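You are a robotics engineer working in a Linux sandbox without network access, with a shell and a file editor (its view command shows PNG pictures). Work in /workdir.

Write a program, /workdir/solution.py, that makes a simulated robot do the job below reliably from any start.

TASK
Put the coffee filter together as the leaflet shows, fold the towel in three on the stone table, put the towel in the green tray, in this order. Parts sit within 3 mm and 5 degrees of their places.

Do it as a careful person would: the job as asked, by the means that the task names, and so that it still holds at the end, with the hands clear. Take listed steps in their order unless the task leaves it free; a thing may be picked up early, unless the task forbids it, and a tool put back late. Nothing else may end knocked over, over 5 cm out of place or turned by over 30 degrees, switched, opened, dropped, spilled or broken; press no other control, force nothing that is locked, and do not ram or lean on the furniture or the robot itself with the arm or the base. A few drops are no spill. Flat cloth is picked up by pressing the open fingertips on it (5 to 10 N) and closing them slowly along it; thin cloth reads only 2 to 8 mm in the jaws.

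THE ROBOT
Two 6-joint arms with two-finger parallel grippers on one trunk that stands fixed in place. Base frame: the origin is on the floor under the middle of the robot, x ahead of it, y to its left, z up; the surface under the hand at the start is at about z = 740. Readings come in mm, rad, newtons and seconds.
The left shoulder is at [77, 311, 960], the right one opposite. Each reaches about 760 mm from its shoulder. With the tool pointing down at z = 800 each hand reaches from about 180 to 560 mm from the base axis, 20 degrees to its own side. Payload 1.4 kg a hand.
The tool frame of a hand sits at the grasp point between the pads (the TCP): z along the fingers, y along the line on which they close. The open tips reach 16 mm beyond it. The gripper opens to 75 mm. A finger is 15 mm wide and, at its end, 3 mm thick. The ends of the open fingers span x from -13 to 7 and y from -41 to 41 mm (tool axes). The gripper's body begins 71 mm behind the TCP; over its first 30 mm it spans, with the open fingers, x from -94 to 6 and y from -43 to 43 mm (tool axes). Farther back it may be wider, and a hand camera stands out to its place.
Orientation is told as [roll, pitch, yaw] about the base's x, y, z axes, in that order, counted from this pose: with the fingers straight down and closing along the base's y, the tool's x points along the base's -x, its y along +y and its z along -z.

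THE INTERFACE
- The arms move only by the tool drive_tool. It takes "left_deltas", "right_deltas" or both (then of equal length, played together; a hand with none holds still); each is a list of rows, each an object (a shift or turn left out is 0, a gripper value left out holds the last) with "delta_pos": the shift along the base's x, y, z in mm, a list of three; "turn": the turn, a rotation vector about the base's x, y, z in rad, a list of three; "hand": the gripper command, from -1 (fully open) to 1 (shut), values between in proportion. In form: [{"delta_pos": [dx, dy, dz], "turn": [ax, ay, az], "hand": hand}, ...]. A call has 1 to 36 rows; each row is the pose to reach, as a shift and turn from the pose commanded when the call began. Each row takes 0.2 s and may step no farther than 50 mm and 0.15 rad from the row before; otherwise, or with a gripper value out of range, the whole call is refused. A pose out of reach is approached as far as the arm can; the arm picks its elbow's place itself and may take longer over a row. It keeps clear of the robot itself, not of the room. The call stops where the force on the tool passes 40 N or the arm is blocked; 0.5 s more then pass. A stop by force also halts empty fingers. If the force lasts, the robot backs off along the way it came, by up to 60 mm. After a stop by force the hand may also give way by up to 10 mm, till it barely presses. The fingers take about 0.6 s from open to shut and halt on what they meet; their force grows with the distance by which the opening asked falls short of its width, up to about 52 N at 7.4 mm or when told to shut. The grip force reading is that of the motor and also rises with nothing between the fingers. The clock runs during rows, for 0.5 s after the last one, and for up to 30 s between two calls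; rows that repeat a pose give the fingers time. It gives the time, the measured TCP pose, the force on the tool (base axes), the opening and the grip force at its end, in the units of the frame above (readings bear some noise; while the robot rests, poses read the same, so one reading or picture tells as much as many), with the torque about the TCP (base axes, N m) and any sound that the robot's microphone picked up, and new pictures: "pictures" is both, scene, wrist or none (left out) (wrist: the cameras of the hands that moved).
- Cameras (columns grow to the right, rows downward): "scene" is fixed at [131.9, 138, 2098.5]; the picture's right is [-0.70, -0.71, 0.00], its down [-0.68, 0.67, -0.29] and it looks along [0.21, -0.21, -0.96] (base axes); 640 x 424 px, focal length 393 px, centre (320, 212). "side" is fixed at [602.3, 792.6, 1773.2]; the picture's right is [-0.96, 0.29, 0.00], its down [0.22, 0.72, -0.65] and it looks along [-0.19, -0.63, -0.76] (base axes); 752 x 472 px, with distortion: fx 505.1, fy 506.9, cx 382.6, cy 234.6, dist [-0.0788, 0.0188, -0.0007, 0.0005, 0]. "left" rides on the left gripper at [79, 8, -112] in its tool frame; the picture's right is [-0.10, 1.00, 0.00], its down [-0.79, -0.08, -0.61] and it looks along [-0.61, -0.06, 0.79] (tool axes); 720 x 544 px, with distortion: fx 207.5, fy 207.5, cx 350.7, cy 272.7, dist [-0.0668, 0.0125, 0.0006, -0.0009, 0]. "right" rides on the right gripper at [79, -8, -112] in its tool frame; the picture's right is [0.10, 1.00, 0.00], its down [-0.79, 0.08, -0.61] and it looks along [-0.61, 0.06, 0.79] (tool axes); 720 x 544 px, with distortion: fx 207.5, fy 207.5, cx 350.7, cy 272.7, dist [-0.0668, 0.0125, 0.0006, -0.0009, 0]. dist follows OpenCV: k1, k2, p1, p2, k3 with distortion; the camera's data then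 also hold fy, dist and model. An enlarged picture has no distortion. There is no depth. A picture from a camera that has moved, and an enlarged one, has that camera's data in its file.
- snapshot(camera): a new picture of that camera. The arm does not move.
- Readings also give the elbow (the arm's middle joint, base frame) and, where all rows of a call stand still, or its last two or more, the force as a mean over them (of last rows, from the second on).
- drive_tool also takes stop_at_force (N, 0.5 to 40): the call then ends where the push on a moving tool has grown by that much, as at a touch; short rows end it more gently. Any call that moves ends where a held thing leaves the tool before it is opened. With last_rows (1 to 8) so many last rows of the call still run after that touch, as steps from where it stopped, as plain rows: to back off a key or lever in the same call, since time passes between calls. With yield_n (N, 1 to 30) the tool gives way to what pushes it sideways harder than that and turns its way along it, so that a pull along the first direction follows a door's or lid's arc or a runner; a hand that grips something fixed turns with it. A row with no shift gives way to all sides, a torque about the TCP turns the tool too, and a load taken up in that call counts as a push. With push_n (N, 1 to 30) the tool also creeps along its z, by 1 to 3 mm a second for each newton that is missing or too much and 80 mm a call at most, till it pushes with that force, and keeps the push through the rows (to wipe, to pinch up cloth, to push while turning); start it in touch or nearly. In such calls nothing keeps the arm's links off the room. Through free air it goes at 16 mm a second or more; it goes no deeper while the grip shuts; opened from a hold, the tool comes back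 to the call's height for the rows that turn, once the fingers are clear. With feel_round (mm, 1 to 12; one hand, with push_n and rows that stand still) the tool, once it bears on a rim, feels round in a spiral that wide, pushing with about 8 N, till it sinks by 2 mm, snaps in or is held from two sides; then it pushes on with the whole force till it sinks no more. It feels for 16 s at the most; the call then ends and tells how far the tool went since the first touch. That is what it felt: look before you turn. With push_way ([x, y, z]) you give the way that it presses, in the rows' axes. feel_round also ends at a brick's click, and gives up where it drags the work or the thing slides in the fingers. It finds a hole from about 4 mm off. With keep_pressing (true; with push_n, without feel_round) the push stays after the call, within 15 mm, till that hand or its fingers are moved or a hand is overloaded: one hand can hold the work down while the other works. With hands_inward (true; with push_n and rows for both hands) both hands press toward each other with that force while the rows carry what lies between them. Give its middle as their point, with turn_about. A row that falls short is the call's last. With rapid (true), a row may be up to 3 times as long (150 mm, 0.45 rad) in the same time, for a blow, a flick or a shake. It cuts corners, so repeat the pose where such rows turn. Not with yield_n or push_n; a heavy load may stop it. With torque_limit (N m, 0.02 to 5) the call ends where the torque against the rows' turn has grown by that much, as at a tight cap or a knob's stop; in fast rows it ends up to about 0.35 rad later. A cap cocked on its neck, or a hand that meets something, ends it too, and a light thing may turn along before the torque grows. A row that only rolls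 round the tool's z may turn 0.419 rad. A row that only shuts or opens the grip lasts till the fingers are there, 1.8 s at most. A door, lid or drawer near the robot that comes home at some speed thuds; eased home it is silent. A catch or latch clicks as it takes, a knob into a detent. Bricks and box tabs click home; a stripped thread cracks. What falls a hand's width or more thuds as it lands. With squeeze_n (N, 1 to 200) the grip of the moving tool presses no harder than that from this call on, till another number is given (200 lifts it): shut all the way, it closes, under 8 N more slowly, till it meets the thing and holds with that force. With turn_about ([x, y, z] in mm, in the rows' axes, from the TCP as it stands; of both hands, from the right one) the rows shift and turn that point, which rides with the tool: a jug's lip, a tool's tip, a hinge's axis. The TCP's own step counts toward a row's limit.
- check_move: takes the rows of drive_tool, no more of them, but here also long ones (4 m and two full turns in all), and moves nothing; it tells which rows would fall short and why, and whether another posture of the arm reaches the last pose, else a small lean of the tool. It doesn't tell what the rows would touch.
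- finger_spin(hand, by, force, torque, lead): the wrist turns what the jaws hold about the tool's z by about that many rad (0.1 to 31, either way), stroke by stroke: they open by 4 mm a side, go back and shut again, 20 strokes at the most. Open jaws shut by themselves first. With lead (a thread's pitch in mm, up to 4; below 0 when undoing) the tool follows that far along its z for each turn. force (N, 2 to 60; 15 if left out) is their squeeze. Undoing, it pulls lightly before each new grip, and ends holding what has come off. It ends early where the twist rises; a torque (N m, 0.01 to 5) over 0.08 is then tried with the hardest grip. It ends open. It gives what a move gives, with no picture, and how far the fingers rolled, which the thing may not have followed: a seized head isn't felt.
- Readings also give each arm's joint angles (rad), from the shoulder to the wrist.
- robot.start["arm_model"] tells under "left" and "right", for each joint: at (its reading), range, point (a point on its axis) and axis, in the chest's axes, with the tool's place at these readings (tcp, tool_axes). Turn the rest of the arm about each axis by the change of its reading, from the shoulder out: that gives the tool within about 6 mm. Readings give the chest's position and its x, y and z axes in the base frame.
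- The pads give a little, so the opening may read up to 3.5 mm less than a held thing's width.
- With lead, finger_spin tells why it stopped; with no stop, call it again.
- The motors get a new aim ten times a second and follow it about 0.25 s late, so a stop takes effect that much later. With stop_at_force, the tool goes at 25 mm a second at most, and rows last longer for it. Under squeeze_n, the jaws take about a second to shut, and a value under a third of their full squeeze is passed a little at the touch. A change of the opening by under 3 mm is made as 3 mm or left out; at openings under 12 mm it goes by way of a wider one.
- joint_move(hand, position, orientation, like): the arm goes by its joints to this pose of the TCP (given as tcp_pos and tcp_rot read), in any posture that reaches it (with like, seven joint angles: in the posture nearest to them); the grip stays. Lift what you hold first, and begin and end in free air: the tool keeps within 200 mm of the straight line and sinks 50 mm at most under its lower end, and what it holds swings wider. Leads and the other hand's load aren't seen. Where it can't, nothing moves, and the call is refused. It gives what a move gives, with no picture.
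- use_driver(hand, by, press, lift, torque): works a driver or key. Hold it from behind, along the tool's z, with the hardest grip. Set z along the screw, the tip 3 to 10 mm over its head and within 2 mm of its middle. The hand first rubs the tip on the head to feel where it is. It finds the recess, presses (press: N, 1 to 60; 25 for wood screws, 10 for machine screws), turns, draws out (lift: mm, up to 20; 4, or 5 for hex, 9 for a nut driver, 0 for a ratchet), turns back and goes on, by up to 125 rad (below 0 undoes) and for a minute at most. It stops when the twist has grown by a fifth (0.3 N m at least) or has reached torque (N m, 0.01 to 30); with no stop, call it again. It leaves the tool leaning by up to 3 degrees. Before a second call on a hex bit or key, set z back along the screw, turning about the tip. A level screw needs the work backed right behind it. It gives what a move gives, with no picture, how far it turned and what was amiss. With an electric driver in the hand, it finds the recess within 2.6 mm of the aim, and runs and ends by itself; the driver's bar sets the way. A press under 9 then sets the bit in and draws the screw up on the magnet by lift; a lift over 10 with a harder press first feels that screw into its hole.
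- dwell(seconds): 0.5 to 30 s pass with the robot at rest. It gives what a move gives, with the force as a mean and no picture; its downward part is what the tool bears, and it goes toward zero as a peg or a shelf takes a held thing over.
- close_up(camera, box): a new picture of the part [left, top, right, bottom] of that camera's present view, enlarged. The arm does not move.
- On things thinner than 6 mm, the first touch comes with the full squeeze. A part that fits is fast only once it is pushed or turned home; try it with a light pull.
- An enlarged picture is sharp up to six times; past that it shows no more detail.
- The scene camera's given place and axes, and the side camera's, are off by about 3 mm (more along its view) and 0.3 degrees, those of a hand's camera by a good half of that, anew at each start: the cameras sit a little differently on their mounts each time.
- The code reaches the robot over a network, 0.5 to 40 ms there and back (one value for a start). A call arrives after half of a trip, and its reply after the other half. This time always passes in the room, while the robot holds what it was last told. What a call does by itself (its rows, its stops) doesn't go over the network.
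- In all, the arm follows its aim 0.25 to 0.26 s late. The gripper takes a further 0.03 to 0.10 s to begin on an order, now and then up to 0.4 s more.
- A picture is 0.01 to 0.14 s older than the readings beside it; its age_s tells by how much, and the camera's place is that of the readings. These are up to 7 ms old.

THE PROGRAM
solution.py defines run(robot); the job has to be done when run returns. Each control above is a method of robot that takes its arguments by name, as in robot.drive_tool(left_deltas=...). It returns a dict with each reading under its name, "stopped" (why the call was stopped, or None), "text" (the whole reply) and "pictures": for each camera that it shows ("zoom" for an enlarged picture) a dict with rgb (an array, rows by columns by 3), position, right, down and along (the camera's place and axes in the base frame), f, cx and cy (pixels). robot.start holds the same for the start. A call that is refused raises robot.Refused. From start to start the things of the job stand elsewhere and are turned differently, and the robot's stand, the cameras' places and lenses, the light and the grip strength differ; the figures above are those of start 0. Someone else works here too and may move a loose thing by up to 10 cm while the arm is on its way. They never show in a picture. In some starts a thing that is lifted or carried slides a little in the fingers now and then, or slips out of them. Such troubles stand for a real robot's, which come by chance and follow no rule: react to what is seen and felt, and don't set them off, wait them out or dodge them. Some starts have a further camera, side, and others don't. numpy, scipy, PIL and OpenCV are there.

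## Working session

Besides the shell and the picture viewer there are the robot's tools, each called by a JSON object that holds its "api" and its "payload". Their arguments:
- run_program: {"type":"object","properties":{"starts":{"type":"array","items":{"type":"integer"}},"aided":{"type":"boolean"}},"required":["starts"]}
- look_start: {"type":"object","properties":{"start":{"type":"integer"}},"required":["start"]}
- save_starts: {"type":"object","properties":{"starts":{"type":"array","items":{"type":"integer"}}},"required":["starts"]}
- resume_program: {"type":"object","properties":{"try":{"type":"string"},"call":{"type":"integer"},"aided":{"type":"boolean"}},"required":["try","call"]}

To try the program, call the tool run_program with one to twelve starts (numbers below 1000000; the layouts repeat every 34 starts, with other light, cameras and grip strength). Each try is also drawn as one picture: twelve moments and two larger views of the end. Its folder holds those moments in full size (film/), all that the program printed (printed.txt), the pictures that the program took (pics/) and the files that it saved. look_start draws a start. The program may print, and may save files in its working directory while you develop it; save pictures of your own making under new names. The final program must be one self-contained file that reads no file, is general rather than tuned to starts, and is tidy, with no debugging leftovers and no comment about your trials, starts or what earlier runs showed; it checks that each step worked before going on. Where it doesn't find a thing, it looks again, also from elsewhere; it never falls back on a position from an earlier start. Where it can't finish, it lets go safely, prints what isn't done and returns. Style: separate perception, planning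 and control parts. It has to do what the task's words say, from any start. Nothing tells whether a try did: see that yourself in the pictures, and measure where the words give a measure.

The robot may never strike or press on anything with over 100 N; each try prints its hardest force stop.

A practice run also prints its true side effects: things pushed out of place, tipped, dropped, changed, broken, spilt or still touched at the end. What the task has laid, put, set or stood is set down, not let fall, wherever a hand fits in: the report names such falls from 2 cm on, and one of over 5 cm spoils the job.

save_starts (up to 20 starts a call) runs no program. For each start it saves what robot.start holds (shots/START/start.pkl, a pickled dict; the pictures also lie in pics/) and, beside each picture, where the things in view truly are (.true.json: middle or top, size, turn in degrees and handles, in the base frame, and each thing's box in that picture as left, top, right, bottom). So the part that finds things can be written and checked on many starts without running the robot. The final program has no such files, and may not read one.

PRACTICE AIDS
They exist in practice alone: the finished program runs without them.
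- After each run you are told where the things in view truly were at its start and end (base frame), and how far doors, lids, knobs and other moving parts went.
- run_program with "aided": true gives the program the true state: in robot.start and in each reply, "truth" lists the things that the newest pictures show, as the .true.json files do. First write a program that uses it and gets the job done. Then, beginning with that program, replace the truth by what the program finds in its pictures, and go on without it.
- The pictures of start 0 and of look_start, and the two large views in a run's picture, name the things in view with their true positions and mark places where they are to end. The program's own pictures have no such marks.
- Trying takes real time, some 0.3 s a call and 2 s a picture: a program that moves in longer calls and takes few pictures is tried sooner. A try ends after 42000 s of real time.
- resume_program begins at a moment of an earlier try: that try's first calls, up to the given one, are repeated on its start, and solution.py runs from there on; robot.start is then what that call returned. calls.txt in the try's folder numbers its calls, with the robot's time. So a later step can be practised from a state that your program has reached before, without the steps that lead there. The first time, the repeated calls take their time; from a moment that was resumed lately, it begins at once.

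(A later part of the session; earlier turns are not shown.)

```bash
cd /workdir; cat src/m_towel_job.py src/n_run.py src/h_job.py
```

```text
# ======================================================================== the job: the towel

class TowelJob:
    """Open the towel, fold it in three and lay it in the tray.

    The towel is opened by going from hold to hold. Hung from one hand, its lowest point is a corner;
    laid from two corners, it shows the others; laid from the corners of a short edge, it lies flat.
    """

    PATIENCE = 4500.0

    def __init__(self, bench):
        self.bench, self.rig = bench, bench.rig
        self.hands = ClothHands(bench)
        self.planner = TowelPlanner(bench.room, self.rig)
        self.span, self.ages = NARROW, dict.fromkeys(SIDES, 0)
        self.by_hem, self.folded, self.refusals = False, False, 0
        self.home, self.errand, self.views_in_tray = bench.slab("tray"), None, []
        self.tray_steps = self.thin_grips = self.wedged_grips = 0

    def run(self):
        """Do the job, with the board pushed aside meanwhile if it lies where both hands have to work."""
        if self.planner.lane:
            return self.work()
        home = self.bench.slab("board")
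        try:
            self.shove_board(board_aside(self.planner))
            self.planner = TowelPlanner(self.bench.room, self.rig)
            if not self.planner.lane:
                raise Failure("there is no free place on the table that both hands reach")
            self.work()
        finally:
            if not self.shove_board(home):
                raise Failure("the board does not go back to its place")

    def work(self):
        troubles = 0
        while self.rig.time < self.PATIENCE:
            self.hands.open_empty()
            held = self.hands.holding()
            try:
                if (self.from_table, self.from_one_hand, self.from_both_hands)[len(held)]():
                    return
            except Failure:
                self.put_down()
                troubles += 1
                if troubles > 12:
                    raise
        self.put_down()
        raise Failure("the towel does not come to lie right")

    def plan_anew(self):
        planner = TowelPlanner(self.bench.room, self.rig)
        if planner.lane:
            self.planner = planner

    # ---- looking

    def off_limits(self, xy):
        room = self.bench.room
        return (room.table.distance(xy) > 40) | (room.board.distance(xy) < 4)

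    def look(self, camera, middle, half):
        """The cloth round a place, in an enlarged picture."""
        view = self.rig.close_up(camera, at(middle + half * heading(np.arange(16) * np.pi / 8), TABLE_Z))
        arms = [arm for side, arm in self.rig.arms.items() if side != camera]
        return Cloth(view, middle, half, self.bench.table_colours[camera], self.off_limits,
                     lambda xy: behind_robot(arms, view.position, xy))

    def overviews(self):
        """Pictures of the table: from the scene camera with the hands parked, then from each hand."""
        self.bench.park()
        view = self.rig.picture("scene")
        if self.bench.find_again(view) and not self.errand:
            self.plan_anew()
        self.planner.room = self.bench.room
        yield "scene", view
        for side in SIDES:
            self.go(self.planner.lookouts(side, self.planner.lane.point(-THIRD, 0)), 45.0, best_tilt=0.35)
            yield side, self.rig.picture(side)
            self.bench.park([side])

    def survey(self):
        """The whole towel, wherever it lies."""
        for camera, view in self.overviews():
            place = find_towel(view, self.bench.table.middle, self.bench.table_colours[camera], self.off_limits)
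            cloth = place and self.look(camera, place[0], max(place[1], 110) + 65)
            if cloth and cloth.tips:
                return self.look_again(cloth) if camera == "scene" and not cloth.is_whole() else cloth
        raise Failure("the towel is not to be seen")

    def look_again(self, cloth):
        """A fuller view of a towel that an arm or a shelf hides in part from the scene camera."""
        side, middle = min(SIDES, key=lambda side: norm(self.hands.tip(side)[:2] - cloth.middle)), cloth.middle
        self.go(self.planner.asides(side), best_tilt=0.35)
        views = [cloth, self.look("scene", middle, 260.0)]
        if self.folded and not views[-1].is_whole() and not any(view.is_whole() for view in self.views_in_tray):
            self.go(self.planner.lookouts(side, middle), 45.0, openings={side: FULL_OPENING}, best_tilt=0.35)
            views.append(self.look(side, middle, 230.0))
        self.bench.park()
        return max(views[::-1], key=lambda view: view.area * bool(view.tips))

    def accepts(self, flaw):
        """Whether a flaw of so many mm will do. Each refusal makes the next verdict a little milder."""
        good = flaw < 14 + 6 * self.refusals
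        self.refusals += not good
        return good

    def is_neat(self, cloth):
        """Whether the folded towel will do. A fresh fold must leave a margin for its way into the tray."""
        flaw = cloth.fold_flaw()
        return flaw < 32 and (self.tray_steps > 0 or self.accepts(flaw - 6))

    # ---- handling

    def go(self, choices, step=40.0, **options):
        """Follow the first of these ways that is clear."""
        self.hands.carry(self.planner.first_fit(choices, step), step, **options)

    def take(self, pinches):
        """Pinch, trying a hand that misses once more; lets go of all if one stays empty."""
        held = self.hands.pinch(pinches)
        missed = {side: pinch.again() for side, pinch in pinches.items() if side not in held}
        if missed:
            self.hands.let_go(missed)
            held += self.hands.pinch(missed)
        for side, pinch in pinches.items():
            self.ages[side] = 0
            if side not in held:
                self.planner.missed.append(pinch.edge.point)
        if len(held) < len(pinches):
            self.hands.let_go(pinches)
        self.span, self.by_hem = NARROW, False
        return len(held) == len(pinches)

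    def both_hold(self):
        return len(self.hands.holding()) == 2

    def put_down(self):
        """Lower what the hands still hold to the table and let go."""
        sides = self.hands.holding()
        if sides:
            middle = np.mean([self.hands.tip(side)[:2] for side in sides], axis=0)
            ways = ({side: [self.hands.stance(side) * [1, 1, 0, 1, 1]
                            + stance(share * (self.planner.lane.point(-130, 0) - middle), TABLE_Z + height, 0)]
                     for side in sides} for height in (25, 70, 140) for share in (1.0, 0.6, 0.3, 0.0))
            way = next((way for way in ways if self.planner.fits(way, 40.0)), None)
            if way:
                self.hands.carry(way)
            self.hands.let_go(sides)

    def lift(self):
        """Lift the towel with both hands till it hangs; tells whether both still hold it."""
        stances = {side: self.hands.stance(side) for side in SIDES}
        self.go(self.planner.gathers(stances, TABLE_Z + hang_depth(self.span) + 25, max(self.span - 20, NARROW)))
        return self.both_hold()

    def stretch(self, step, most):
        """Draw the hanging towel taut; tells whether both hands still hold it."""
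        planner, hands = self.planner, self.hands
        along, aside = planner.lane.local(hands.tip("left") / 2 + hands.tip("right") / 2)
        for span in np.arange(self.span, most, step):
            way = planner.abreast([(along, aside, TABLE_Z + hang_depth(self.span) + 25, span)])
            if not self.both_hold() or not planner.fits(way):
                break
            hands.carry(way)
            if hands.tension() > 3.2:
                break
        self.span = max(hands.span() - 5, NARROW)
        return self.both_hold()

    def lay(self):
        spans = np.arange(self.span - 18 * (self.span > SHORT_SPAN), NARROW - 1, -50)[:3]
        self.go(itertools.chain(*map(self.planner.lays, spans)))
        self.ages = {side: 0 if self.span > TOWEL_LENGTH + 10 else age + 1 for side, age in self.ages.items()}
        return self.both_hold()

    def turn_back(self):
        """Turn the end that hangs from the hands back on to the towel and let go."""
        lane, hold, hands = self.planner.lane, self.planner.hold, self.hands
        end = -THIRD - Pinch.INSET - 12
        hands.carry({side: [hold(side, lane.point(along, lane.local(hands.tip(side))[1]), TABLE_Z + height, lane.angle)
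                            for along, height in ((end - 65, 85), (end - 35, 42), (end, 12))] for side in SIDES}, 30.0)
        hands.smooth_out()

    def fold(self):
        """Lay the towel away from the robot and, if its near edge lies well, fold it; tells whether it has."""
        planner, hands = self.planner, self.hands
        self.go(planner.forward_lays(self.span), best_tilt=0.5)
        hem = self.both_hold() and planner.hem(self.look("scene", planner.lane.point(-130, 0), 240.0), -1)
        if hem and self.accepts(hem.flaw):
            hands.carry(planner.zigzag(hem, self.span), (40.0, 25.0, 25.0, 25.0, 20.0), best_tilt=0.5)
            self.folded = self.both_hold()
            self.tray_steps = self.thin_grips = self.wedged_grips = 0
            hands.smooth_out()
        return self.folded

    # ---- the next step, by how the towel is held

    def from_table(self):
        """Go on with the towel as it lies; tells whether the job is done."""
        cloth, planner = self.survey(), self.planner
        in_tray = planner.room.tray.distance(cloth.points).max() < 8
        self.views_in_tray = self.views_in_tray + [cloth] if in_tray else []
        self.folded = self.folded and (in_tray or self.tray_steps < 7 and self.is_neat(cloth))
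        if self.folded and not in_tray:
            return self.into_tray(cloth)
        if self.errand and not lies_at(planner.room.tray, self.errand.home, 15):
            if not self.slide_tray(self.errand.home):
                raise Failure("the hand has no room to slide the tray back")
            return False
        self.folded = self.folded and self.is_neat(max(self.views_in_tray[::-1], key=Cloth.is_whole))
        if self.folded:
            return True
        if self.errand:
            self.errand = None
            self.plan_anew()
        hem = planner.hem(cloth, 1)
        pinches = planner.side_pinches(hem.corners, hem.frame.angle) if hem else {}
        if len(pinches) == 2:
            if self.take(pinches):
                self.span, self.by_hem = max(self.hands.span() - 4, NARROW), self.accepts(hem.flaw)
        elif self.take(pinches or dict([planner.first_pinch(cloth)])) and pinches:
            self.go([planner.hem_pull(*pinches.popitem())], 20.0)
            self.hands.let_go(self.hands.holding())
        return False

    def from_one_hand(self):
        """Let the towel hang, lay its lower end out and take that with the other hand."""
        planner, hands = self.planner, self.hands
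        side, = hands.holding()
        other = OTHER[side]
        self.bench.park([other])
        if planner.tail_lines[side] is None:
            return self.put_down()
        first, last = planner.tail_lines[side]
        hands.carry({side: [hands.raised(side, TABLE_Z + 160)] + planner.through(side, [(first, CORNER_HANG_Z)])[side]})
        if not hands.holding([side]):
            return
        self.rig.stand({other: [0.0]})
        view = self.rig.close_up(other, around(hands.tip(side) - [0, 0, 300], 190))
        length = float(np.clip(hang_length(view, hands.tip(side), self.bench.table_colours[other]) - 20, 200, 430))
        keep = length > 340
        places = [(first, TABLE_Z + length + 25), (first + 0.3 * (last - first), TABLE_Z + length - 35),
                  (last, TABLE_Z + max(length - 235, 30)), (last, TABLE_Z + 30)]
        hands.carry(planner.through(side, places[:-1] if keep else places))
        if not keep:
            hands.let_go([side])
            self.bench.park([side])
        spot = first + 0.25 * (last - first)
        self.go(planner.lookouts(other, spot), 45.0, openings={other: FULL_OPENING}, best_tilt=0.35)
        cloth, hold = self.look(other, spot, 180.0), hands.stance(side) if keep else None
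        pinch = cloth.tips and planner.pinch_at(other, cloth.tip(unit(first - last)), hold)
        if pinch:
            self.take({other: pinch})
            self.span = length - 60 if keep else NARROW
        elif keep:
            self.bench.park([other])
            hands.carry(planner.through(side, [(last, TABLE_Z + 30)]))
            hands.let_go([side])

    def from_both_hands(self):
        """Fold the towel if it hangs by a whole hem. Otherwise lay it out, for a better hold."""
        by_hem, self.by_hem = self.by_hem, False
        if not self.lift() or not (self.stretch(14.0, TOWEL_WIDTH) if by_hem else self.stretch(24.0, 460.0)):
            return
        if by_hem and (self.fold() or not self.both_hold() or not self.lift()):
            return
        if self.lay():
            cloth = self.look("scene", self.planner.lane.point(-90, 0), 260.0)
            if self.span < SHORT_SPAN and self.planner.hem(cloth, 1):
                self.turn_back()
            elif self.span < SHORT_SPAN and not by_hem and cloth.breadth_toward(self.planner.lane.along) > 240:
                self.by_hem = True
            else:
                self.change_hold(cloth)

    def change_hold(self, cloth):
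        """Let go with one hand and take a corner that lies free with it."""
        planner, hands = self.planner, self.hands
        self.go(planner.leans({side: hands.stance(side) for side in SIDES}))
        side, pinch = (planner.next_pinch(cloth, {side: hands.stance(side) for side in SIDES}, self.ages)
                       or (max(SIDES, key=self.ages.get), None))
        hands.let_go([side])
        corner = pinch and self.look(side, pinch.edge.point, 170.0).corner_near(pinch.edge.point)
        pinch = corner and planner.pinch_at(side, corner, hands.stance(OTHER[side]))
        if pinch:
            self.take({side: pinch})

    def shove_board(self, goal):
        """Push the board, with the filter on it, to a place; tells whether it has got there."""
        for _ in range(5):
            board = self.bench.slab("board")
            way = abs(goal.local(board.middle)[1]) > 15 and board_way(self.planner, board, goal)
            if not way:
                break
            self.bench.park()
            self.hands.shove(way)
            self.bench.park()
            if not self.bench.find_again(self.rig.picture("scene")):
                self.bench.find_again(self.rig.picture("right"))
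            self.planner.room = self.bench.room
        board = self.bench.slab("board")
        return norm(board.middle - goal.middle) < 45 and abs(wrap(board.angle - goal.angle, np.pi)) < 0.45

    def slide_tray(self, goal):
        """Slide the tray to a place, or look for it if it stays behind; tells whether there is a way to that place."""
        way = self.errand.way(self.planner, goal)
        if way and self.hands.slide(way):
            self.bench.slabs["tray"] = np.r_[goal.middle, goal.angle]
        elif way:
            self.bench.find_again(self.rig.picture("right"))
        return way is not None

    def into_tray(self, cloth):
        """Bring the tray up behind the folded towel or, once it is there, draw the towel in."""
        planner = self.planner
        tray, packet = planner.room.tray, planner.packet(cloth)
        if not self.errand:
            self.home = self.home if lies_at(tray, self.home, 25) else tray
            self.errand = TrayErrand(self.home, packet)
        self.tray_steps += 1
        dock = self.errand.dock(packet, planner.room)
        if not lies_at(tray, dock, 22) and tray.distance(packet.middle) > 0:
            self.folded = planner.room.tray_space(dock.outline()).min() > 0 and self.slide_tray(dock)
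            return
        pinches, ways = planner.draw_in(packet, planner.grip_inset(cloth, packet) + 12 * min(self.thin_grips, 2),
                                        6 * (self.wedged_grips % 2))
        if len(pinches) < 2:
            self.folded = False
        elif self.take(pinches):
            self.draw(ways)

    def draw(self, ways):
        """Lift the folded towel's corners and, if each grip has closed on all the layers, draw it along the ways."""
        hands = self.hands
        hands.carry({side: way[:1] for side, way in ways.items()}, 12.0)
        openings = [arm.opening for arm in hands.arms.values()]
        thin, wedged = min(openings) < 2.35, max(openings) > 8
        if (thin or wedged) and self.thin_grips + self.wedged_grips < 3:
            self.thin_grips, self.wedged_grips = self.thin_grips + thin, self.wedged_grips + wedged
            hands.carry({side: [at_height(way[0], TABLE_Z + 14)] for side, way in ways.items()}, 12.0)
        else:
            hands.carry({side: way[1:] for side, way in ways.items()}, 20.0)
        hands.smooth_out(TRAY_FLOOR_Z + 2)


# ======================================================================== the whole job

def run(robot):
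    bench = Bench(Rig(robot))
    to_do = ["put the coffee filter together", "fold the towel and put it in the tray"]
    try:
        bench.calibrate()
        coffee_filter = FilterJob(bench)
        coffee_filter.run()
        to_do.pop(0)
        TowelJob(bench).run()
        to_do = ["keep the coffee filter together"]
        coffee_filter.confirm()
        to_do = []
    except Failure as failure:
        print(f"Not done: {'; '.join(to_do)}. Reason: {failure}.")
    try:
        bench.park()
    except Failure as failure:
        print(f"The hands could not be drawn back: {failure}.")


# ======================================================================== the job: common steps

SAFE_Z = TRAVEL_Z + FINGERTIP[2]


class Bench:
    """The rig and what is known of the table."""

    def __init__(self, rig):
        self.rig = rig
        self.table, self.slabs, self.posts, self.table_colours = None, {}, [], {}

    @property
    def room(self):
        return Room(self.table, self.slab("tray"), self.slab("board"), self.posts)

    def slab(self, name):
        return Rect(self.slabs[name][:2], self.slabs[name][2], *SLABS[name][0])

    def find_again(self, view):
        """Follow the tray and the board, with what stands on it, in a picture; tells whether one has moved."""
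        board, moved = self.slab("board"), False
        for name in SLABS:
            place = find_slab(view, name, self.slabs[name])
            if place is not None and not lies_at(Rect(place[:2], place[2], *SLABS[name][0]), self.slab(name), 5):
                place[2] = self.slabs[name][2] + wrap(place[2] - self.slabs[name][2], np.pi)
                self.slabs[name], moved = place, True
        self.posts = [(*self.slab("board").point(*board.local(post)), *post[2:]) if board.distance(post) < 0 else post
                      for post in self.posts]
        return moved

    def rest_pose(self, side):
        arm = self.rig.arms[side]
        return at(arm.kinematics.base + [115, 30 * arm.sign], 1030), attitude(0.0, -0.35, 0.0)

    def way_up(self, side):
        """A pose straight above the hand, clear of all that stands on the table."""
        arm = self.rig.arms[side]
        position, axes = arm.aim
        if position[2] >= SAFE_Z:
            return position, axes
        return np.array([max(position[0], 270.0), position[1], SAFE_Z]), axes

    def park(self, sides=SIDES):
        """Draw the hands back over the platform, out of the scene camera's view of the table."""
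        for _ in range(4):
            away = [side for side in sides if norm(self.rig.arms[side].aim[0] - self.rest_pose(side)[0]) > 20]
            if not away or self.rig.move_all({side: [self.way_up(side), self.rest_pose(side)] for side in away}, 46.0):
                return
            self.part_hands()

    def part_hands(self):
        """Move the hands apart, each as far as it has room, when they are in each other's way."""
        apart = unit((self.rig.arms["left"].pose[0] - self.rig.arms["right"].pose[0]) * [1, 1, 0])
        for side, arm in self.rig.arms.items():
            position, axes = arm.pose
            way = 30 * arm.sign * apart + 8 * UP
            if self.table is None or self.room.ball_space(arm, arm_balls(arm, position + way, axes)) > 5:
                self.rig.shift(side, way)

    def survey_poses(self, side):
        """Varied hand poses from which the camera sees the tray and the board."""
        arm = self.rig.arms[side]
        middle = np.mean([place[:2] for place in self.slabs.values()], axis=0)
        bearing = np.clip(arm.kinematics.bearing(middle), -0.85, 0.85)
        poses = []
        for swing, reach, z, tilt, turn in ((0.0, 290, 960, 0.05, 0.35), (-0.45, 330, 885, 0.0, -0.3),
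                                            (-0.4, 420, 900, 0.0, 0.6), (-0.15, 510, 930, 0.4, 0.9),
                                            (0.1, 490, 940, 0.35, -0.1), (0.15, 400, 885, -0.1, -0.4),
                                            (0.1, 340, 900, 0.0, 0.8)):
            direction = bearing - arm.sign * swing
            position = at(arm.kinematics.base + reach * heading(direction), z)
            position[0] = max(position[0], 280.0)
            yaw = direction + arm.sign * turn
            tilt = max(tilt, arm.least_tilt(position, yaw, margin=0.15))
            if tilt < 1.0:
                poses.append((position, attitude(0.0, -tilt, yaw)))
        return poses

    def find_slabs(self, scene):
        """Where the tray and the board roughly are: in a scene picture, or else as the hands see them."""
        self.slabs = {name: find_slab(scene, name) for name in SLABS}
        for side, arm in self.rig.arms.items():
            lost = [name for name in SLABS if self.slabs[name] is None]
            if lost:
                self.rig.move(side, at(arm.kinematics.base + [300, 0], 1080), attitude(0.0, -0.4, 0.0), step=46.0)
                view = self.rig.picture(side)
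                self.slabs.update({name: find_slab(view, name) for name in lost})
                self.park([side])
        if any(place is None for place in self.slabs.values()):
            raise Failure("the tray or the board is not to be seen")

    def hand_shots(self, side):
        """Pictures from a hand's camera, each with the side, the joint readings and the friction's lean."""
        arm, shots = self.rig.arms[side], []
        for pose in self.survey_poses(side):
            self.rig.move(side, *pose, step=46.0)
            shots.append((self.rig.raw_picture(side), side, arm.joints, arm.lean))
        self.table_colours[side] = np.median([table_colour(shot[0]) for shot in shots], axis=0)
        self.park([side])
        return shots

    def calibrate(self):
        """Find the tray and the board, and with them the errors of the arms and the scene camera."""
        rig = self.rig
        self.park()
        for _ in range(3):
            scene = rig.raw_picture("scene")
            self.table_colours["scene"] = table_colour(scene)
            self.find_slabs(scene)
            errors, rig.scene_error, self.slabs, misfit = calibrate(
                {side: arm.kinematics for side, arm in rig.arms.items()}, [scene],
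                self.hand_shots("left") + self.hand_shots("right"), self.slabs)
            if all(len(gaps) > 30 and np.median(gaps) < 1.5 for gaps in misfit.values()):
                break
        else:
            raise Failure("the cameras do not agree on where things are")
        for side, arm in rig.arms.items():
            arm.errors = errors[side]
            arm.aim = arm.pose
        self.table = table_frame(self.slab("tray"), self.slab("board"))
```

```bash
cd /workdir; cat src/k_cloth.py src/d_room.py; cat dev/t78.py
```

```text
# ======================================================================== control: cloth

class ClothHands:
    """Pinching and carrying cloth."""

    WIDE, EMPTY, FULL_PINCH = 45.0, 0.55, 1.15

    def __init__(self, bench):
        self.bench, self.rig, self.arms = bench, bench.rig, bench.rig.arms

    def tip(self, side):
        position, axes = self.arms[side].pose
        return position + axes @ FINGERTIP

    def stance(self, side):
        roll, _, yaw = angles_of(self.arms[side].aim[1])
        return stance(self.tip(side), self.tip(side)[2], yaw, roll)

    def raised(self, side, z):
        """The hand's stance, at this height if that is higher."""
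        return at_height(self.stance(side), max(self.tip(side)[2], z))

    def span(self):
        return norm(self.tip("left") - self.tip("right"))

    def tension(self):
        """The pull between the hands, as the swing joints feel it, which have the least friction."""
        swings = {side: left_of(heading(arm.kinematics.bearing(self.tip(side)))) for side, arm in self.arms.items()}
        shares = np.array([swings[side] @ unit(self.tip(OTHER[side]) - self.tip(side))[:2] for side in SIDES])
        return shares @ [swings[side] @ self.arms[side].force[:2] for side in SIDES] / (shares @ shares)

    def holding(self, sides=SIDES):
        return [side for side in sides if self.EMPTY < self.arms[side].opening < 28]

    def carry(self, ways, step=40.0, openings=None, best_tilt=0.1, **options):
        """Follow the ways, also after the cloth has slipped; tells whether the hands got to the ends."""
        route = Route(self.bench.room, self.arms, ways, step, best_tilt)
        if route.lack > Route.MARGIN:
            raise Failure("there is no clear way for the hands")
        paths = route.paths(openings)
        for _ in range(4):
            if self.rig.play(paths, **options):
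                return True
            if self.rig.stopped or not self.rig.cut_short:
                break
            gaps = sum(np.linalg.norm([p for p, _, _ in path] - self.arms[side].pose[0], axis=1)
                       for side, path in paths.items())
            paths = {side: path[int(gaps.argmin()):] for side, path in paths.items()}
        return False

    def press(self, widths, shifts, squeeze):
        """Press the fingertips down while the fingers go through these openings."""
        for _ in range(4):
            self.rig.stand(widths, shifts, push_n=7.0, push_way=[0, 0, -1], squeeze_n=squeeze)
            if not self.rig.cut_short:
                break
            widths, shifts = {side: [0.0, 0.0] for side in widths}, None

    def close(self, pinches):
        """Close the fingers slowly along the cloth, and harder where it has not yet folded up between them."""
        self.rig.settle({side: self.arms[side].aim for side in pinches}, 2.0, 1)
        shares = np.r_[np.zeros(8), np.linspace(0, 1, 8)]
        self.press({side: pinch.width * (1 - shares) for side, pinch in pinches.items()},
                   {side: np.outer(np.r_[shares[1:], 1], at(pinch.sweep, 0)) for side, pinch in pinches.items()}, 15.0)
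        stiff = [side for side, pinch in pinches.items() if self.arms[side].opening > 8 or pinch.edge.layers > 1]
        if stiff:
            self.press({side: [0.0] * 2 for side in stiff}, None, 32.0)

    def pinch(self, pinches):
        """Make the pinches; gives the hands that then hold cloth."""
        if not self.carry({side: pinch.way() for side, pinch in pinches.items()}, (45.0, 40.0, 14.0),
                          {side: pinch.width for side, pinch in pinches.items()}):
            self.rig.stand({side: [self.WIDE] for side in pinches})
            return []
        self.close(pinches)
        return [side for side in self.holding(pinches) if self.arms[side].opening > self.FULL_PINCH]

    def open_empty(self):
        """Open the hands that are shut on nothing, or on too little to be felt."""
        sides = [side for side in SIDES if self.arms[side].opening <= self.EMPTY]
        if sides:
            self.rig.stand({side: [self.WIDE] * 2 for side in sides})

    def wipe(self, side, outward, floor, places):
        """Loosen a grip and go through places (outward, height), as far out as there is room."""
        here = self.stance(side)
        space = self.bench.room.finger_space(here[:2] + np.outer(np.arange(12, 58), outward))
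        reach = np.argmax(np.r_[space, -1] < 0)
        self.rig.stand({side: [max(self.arms[side].opening + 8, 14.0)] * 2})
        self.carry({side: [stance(here[:2] + min(out, reach) * outward, floor + height, *here[3:])
                           for out, height in places]}, 14.0)

    def smooth_out(self, floor=TABLE_Z):
        """Let go of the cloth's side edges and unroll them, each while the other hand holds the cloth in place."""
        leftward, stroke = unit((self.tip("left") - self.tip("right"))[:2]), [(4, 7), (38, 7), (45, 38)]
        self.wipe("left", leftward, floor, stroke + [(-8, 42), (-8, 10)])
        self.rig.stand({"left": [None] * 4}, push_n=4.0, push_way=[0, 0, -1], keep_pressing=True)
        self.wipe("right", -leftward, floor, stroke)
        self.let_go(SIDES, 22.0)

    def slide(self, way):
        """Take the tray by its rim with the right hand and slide it along a way; tells whether it came along."""
        arm, width = self.arms["right"], 20.0
        approach = [at_height(way[0], z) for z in (TRAVEL_Z, TRAY_RIM_Z + 12)]
        self.carry({"right": approach}, (45.0, 35.0), {"right": width})
        self.rig.settle({"right": arm.aim}, 1.5, 2)
        try:
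            if not self.carry({"right": way[:1]}, 10.0, stop_at_force=14.0):
                return False
            self.rig.stand({"right": [0.0] * 2}, squeeze_n=35.0)
            lifted = [at_height(place, place[2] + 2) for place in way]
            return bool(self.holding(["right"]) and self.carry({"right": lifted}, 25.0) and self.holding(["right"]))
        finally:
            self.let_go(["right"], width)

    def shove(self, way):
        """Set the right hand's open fingertips down and slide them along a way, bearing lightly."""
        first, last = way
        bearing = {"push_n": 3.0 if first[2] < BOARD_Z else 6.0, "push_way": [0, 0, -1]}
        self.carry({"right": [at_height(first, z) for z in (TRAVEL_Z, BOARD_Z + 40, BOARD_Z + 6)]},
                   (45.0, 40.0, 14.0), {"right": FULL_OPENING})
        self.rig.settle({"right": self.arms["right"].aim}, 2.0, 1)
        self.rig.stand({"right": [None] * 8}, **bearing)
        try:
            self.carry({"right": [at_height(last, self.tip("right")[2])]}, 9.0, **bearing)
        finally:
            self.let_go(["right"], FULL_OPENING)

    def let_go(self, sides, width=WIDE):
        """Open the fingers so far, draw them up and open them wide."""
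        self.rig.stand({side: [width] * 2 for side in sides})
        ways = {side: [self.raised(side, z) for z in (self.tip(side)[2] + 25, TRAVEL_Z)] for side in sides}
        self.rig.play(Route(self.bench.room, self.arms, ways, (15.0, 45.0)).paths())
        if width < self.WIDE:
            self.rig.stand({side: [self.WIDE] * 2 for side in sides})


# ======================================================================== perception: the room

def soft(x):
    """0 below -0.5, 1 above 0.5 and a ramp between."""
    return np.clip(x + 0.5, 0, 1)


def disc(radius):
    return cv2.getStructuringElement(cv2.MORPH_ELLIPSE, (2 * int(radius) + 1,) * 2)


def mean_under(image, mask):
    """For each pixel, the mean of an image under a mask centred on it."""
    return cv2.filter2D(image, -1, (mask / mask.sum()).astype(np.float32), borderType=cv2.BORDER_CONSTANT)


def blobs(mask):
    """The connected parts of a mask, the largest first."""
    count, labels, stats, _ = cv2.connectedComponentsWithStats(mask.astype(np.uint8))
    return [labels == i for i in sorted(range(1, count), key=lambda i: -stats[i, cv2.CC_STAT_AREA])[:12]]


def table_colour(view):
    """The colour of the bare table in a picture: that of the brighter half of the work area."""
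    grid = Grid((430, -100), 260, 12)
    pixels = grid.pixels(view, TABLE_Z)
    colours = sample(cv2.GaussianBlur(view.rgb, (0, 0), 1.5), pixels)[pixels[..., 0] >= 0].astype(float) + 1
    if len(colours) < 20:
        colours = view.rgb[::8, ::8].reshape(-1, 3).astype(float) + 1
    return np.median(colours[colours[:, 1] >= np.median(colours[:, 1])], axis=0)


class Colours:
    """What each pixel looks like, judged against the table's colour."""

    def __init__(self, view, table=None, blur=0.8):
        table = table_colour(view) if table is None else table
        self.relative = cv2.GaussianBlur(view.rgb.astype(np.float32), (0, 0), blur) / table.astype(np.float32)
        log = np.log(self.relative + 0.03)
        self.red, self.blue, self.light = log[..., 0] - log[..., 1], log[..., 2] - log[..., 1], log[..., 1]
        self.table = (soft((0.10 - abs(self.red)) / 0.08) * soft((0.13 - abs(self.blue)) / 0.08)
                      * soft((self.light + 0.8) / 0.3))
        self.tray = soft((-self.red - 0.25) / 0.4)
        self.board = soft((self.red - 0.12) / 0.16) * soft((-self.light - 0.15) / 0.3)


SLABS = {"tray": (TRAY_SIZE, TRAY_RIM_Z, 25.0), "board": (BOARD_SIZE, BOARD_Z, 8.0)}


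def slab_outline(name, place, eye):
    """Points on the straight edges that bound the tray or the board as seen from eye.

    Gives them in the slab's own frame, with the edges' outward normals.
    """
    (length, width), top, corner = SLABS[name]
    eye = Rect(place[:2], place[2], length, width).local(eye)
    points, normals = [], []
    for normal, reach, span in (((1, 0), length, width), ((-1, 0), length, width),
                                ((0, 1), width, length), ((0, -1), width, length)):
        normal = np.array(normal, float)
        z = TABLE_Z + 0.5 if eye @ normal > reach / 2 else top - 0.5
        for s in np.arange(corner - span / 2, span / 2 - corner, 8.0):
            points.append(at(normal * reach / 2 + left_of(normal) * s, z))
            normals.append(at(normal, 0))
    return np.array(points), np.array(normals)


def placed(points, place):
    return points @ rotation([0, 0, place[2]]).T + at(place, 0)


def match_outline(view, colours, name, place, search):
    """Where a slab's edges show near their expected places: own points, pixels, pixel normals."""
    own, normals = slab_outline(name, place, view.position)
    points = placed(own, place)
    seen = view.sees(points, 6) & (abs(np.linalg.norm(view.project(points) - view.centre, axis=1))
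                                   < 1.7 * view.focal[0])
    own, normals, points = own[seen], normals[seen], points[seen]
    if not len(own):
        return own, np.zeros((0, 2)), np.zeros((0, 2))
    pixels = view.project(points)
    along = view.project(placed(own + np.cross(UP, normals), place)) - pixels
    across = np.c_[-along[:, 1], along[:, 0]] / np.linalg.norm(along, axis=1, keepdims=True)
    across *= np.sign(np.sum((view.project(placed(own + normals, place)) - pixels) * across, 1))[:, None]
    span, offsets = 10, np.arange(-search - 5, search + 5.1, 0.5)
    lines = pixels[:, None] + across[:, None] * offsets[None, :, None]
    slab = np.cumsum(sample(getattr(colours, name), lines), 1) / span
    table = np.cumsum(sample(colours.table, lines), 1) / span
    score = ((2 * slab[:, span:-span] - slab[:, :-2 * span] - slab[:, 2 * span:])
             * (table[:, 2 * span:] - table[:, span:-span] > 0.25))
    good, best = score.max(1) > 0.4, score.argmax(1) + span
    tint = sample(colours.relative[..., 0] - colours.relative[..., 1], lines) * (1 if name == "board" else -1)
    near = best[:, None] + np.arange(-5, 6)
    drop = np.maximum(-np.take_along_axis(np.diff(tint, axis=1), near, 1), 0) ** 2 + 1e-9
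    shift = np.sum(drop * (offsets[near] + 0.25), 1) / drop.sum(1)
    return own[good], (pixels + across * shift[:, None])[good], across[good]


def outline_error(view, place, match):
    own, pixels, across = match
    return np.sum((view.project(placed(own, place)) - pixels) * across, 1)


def fitted_slab(view, colours, name, place):
    """How many points of a slab's outline bear out its place, and that place, fitted from a rough one."""
    for search in (8, 4, 3):
        match = match_outline(view, colours, name, place, search)
        if len(match[0]) < 20:
            return 0, place
        place = fit(lambda x: outline_error(view, x, match), place, place, [10, 10, 0.1], 1.0)
    return np.sum(abs(outline_error(view, place, match)) < 1), place


def find_slab(view, name, expected=None):
    """The place (x, y, direction) of the tray or the board in a picture, or None."""
    (length, width), top, _ = SLABS[name]
    colours, grid = Colours(view), Grid((430, -100), 560, 5)
    pixels = grid.pixels(view, top)
    slab, table = sample(getattr(colours, name), pixels), sample(colours.table, pixels)
    reach = int(length / 2 + 50) // grid.step
    local = np.stack(np.meshgrid(*[np.arange(-reach, reach + 1)] * 2), -1)[..., ::-1] * grid.step
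    best, rough = 0.45, None
    for angle in np.radians(np.arange(-90, 90, 4)):
        distance = Rect((0, 0), angle, length, width).distance(local)
        left = local @ left_of(heading(angle)) > 0
        score = mean_under(slab - 0.5 * table, distance < 0) + np.minimum(
            *(mean_under(0.5 * table - slab, (abs(distance - 17) < 13) & half) for half in (left, ~left)))
        _, value, _, cell = cv2.minMaxLoc(score)
        if value > best:
            best, rough = value, np.r_[grid.world(cell), angle]
    fits = [fitted_slab(view, colours, name, guess) for guess in (expected, rough) if guess is not None]
    support, place = max(fits, key=by_worth, default=(0, None))
    return place if support >= 15 else None


def calibrate(kinematics, scene_views, hand_shots, places):
    """Both arms' errors and the scene camera's error, from views of the tray and the board.

    hand_shots are (view, side, joint readings, lean); places are the slabs' rough places.
    Also gives the slabs' places and the misfit of each camera's edge points.
    """
    names = list(places)
    cameras = ["scene"] * len(scene_views) + [side for _, side, _, _ in hand_shots]
    colours = [Colours(view) for view in scene_views + [shot[0] for shot in hand_shots]]
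    mean = np.r_[ArmErrors.MEAN, ArmErrors.MEAN, np.zeros(9), np.concatenate([places[name] for name in names])]
    spread = np.r_[ArmErrors.SPREAD, ArmErrors.SPREAD, 3, 3, 5, [0.005] * 3, [0.5] * 3, [30, 30, 0.1] * len(names)]

    def unpack(x):
        arms = {side: ArmErrors(kinematics[side], x[8 * i:8 * i + 8]) for i, side in enumerate(SIDES)}
        views = ([correct_scene(view, x[16:22]) for view in scene_views]
                 + [arms[side].correct(view, q, lean) for view, side, q, lean in hand_shots])
        return arms, views, dict(zip(names, x[25:].reshape(-1, 3)))

    def errors(x):
        _, views, slabs = unpack(x)
        edge_bias = dict(zip(SIDES + ("scene",), x[22:25]))
        return [np.concatenate([outline_error(view, slabs[name], match[name]) for name in names]) - edge_bias[camera]
                for view, match, camera in zip(views, matches, cameras)]

    x = mean
    for search, scale in ((40, 16.0), (25, 8.0), (12, 4.0), (6, 2.5), (4, 2.0)):
        _, views, slabs = unpack(x)
        matches = [{name: match_outline(view, tint, name, slabs[name], 5 if camera == "scene" else search)
                    for name in names} for view, tint, camera in zip(views, colours, cameras)]
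        weights = [3.0 if camera == "scene" else 1.0 for camera in cameras]
        x = fit(lambda x: np.concatenate([w * e for w, e in zip(weights, errors(x))]), x, mean, spread / 2, scale, 3)
    misfit = {camera: np.abs(np.concatenate([e for e, c in zip(errors(x), cameras) if c == camera]))
              for camera in set(cameras)}
    arms, _, slabs = unpack(x)
    return arms, x[16:22], slabs, misfit
from S import *
for s in (48,66):
    B,n,T=loadp(f'/workdir/runs/059_start{s}/ck_cal.pkl'); rig=B.rig; rig.is_clear=lambda p:True
    def post(): bd=B.slab('board'); B.posts=[(*min((bd.point(a,0) for a in(-112,112)),key=lambda p:p[0]),28.,892.)]
    post(); P=TowelPlanner(B.room,rig); print(s,'lane',P.lane and P.lane.middle); home=B.slab('board'); g=board_aside(P)
    print(' aside',norm(g.middle-home.middle),board_way(P,home,g),board_way(P,g,home))
    B.slabs['board']=np.r_[g.middle,g.angle]; post(); t0=time.time(); P=TowelPlanner(B.room,rig); L=P.lane; print(' lane',L.middle,L.angle,P.tail_lines,time.time()-t0)
    for sp in (200,250,330,380,440):
        w=next((w for w in P.lays(sp) if P.fits(w)),None); print('  lay',sp,w and [np.r_[L.local(a),a[2]-740,a[4]*10].astype(int).tolist() for a in w['left']])
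    w=next((w for w in P.forward_lays(250) if P.fits(w)),None); print('  fwd',w and [np.r_[L.local(a),a[2]-740].astype(int).tolist() for a in w['left']])
    home=B.slabs['tray'].copy(); out=[]
    for da,dy,dt in ((0,0,0),(30,15,.1),(30,-15,-.1),(-30,0,0)):
        B.slabs['tray']=home.copy(); P.room=B.room
        pk=Rect(L.point(-190+da,dy),L.angle+np.pi/2+dt,285,130); E=TrayErrand(B.slab('tray'),pk); d=E.dock(pk,B.room)
        w=E.way(P,d); o='dock %d '%B.room.tray_space(d.outline()).min()
        try: r=Route(P.room,P.arms,{'right':w},np.inf); o+='g%d t%.2f'%(round(d.local(w[-1])[0]),abs(r.tilts['right']).max())
        except TypeError: o+="NOWAY"
        B.slabs['tray']=np.r_[d.middle,d.angle]; P.room=B.room; pi,ways=P.draw_in(pk,24,0)
        if len(pi)==2: r=Route(P.room,P.arms,{k:[pi[k].at(TABLE_Z)]+ways[k] for k in pi},np.inf); o+=' draw %d t%.2f'%(r.lack,max(abs(t).max() for t in r.tilts.values()))
        else: o+=' NOPINCH'
        if E.way(P,E.home) is None: o+=" NOBACK"
        print('  ',o)
```

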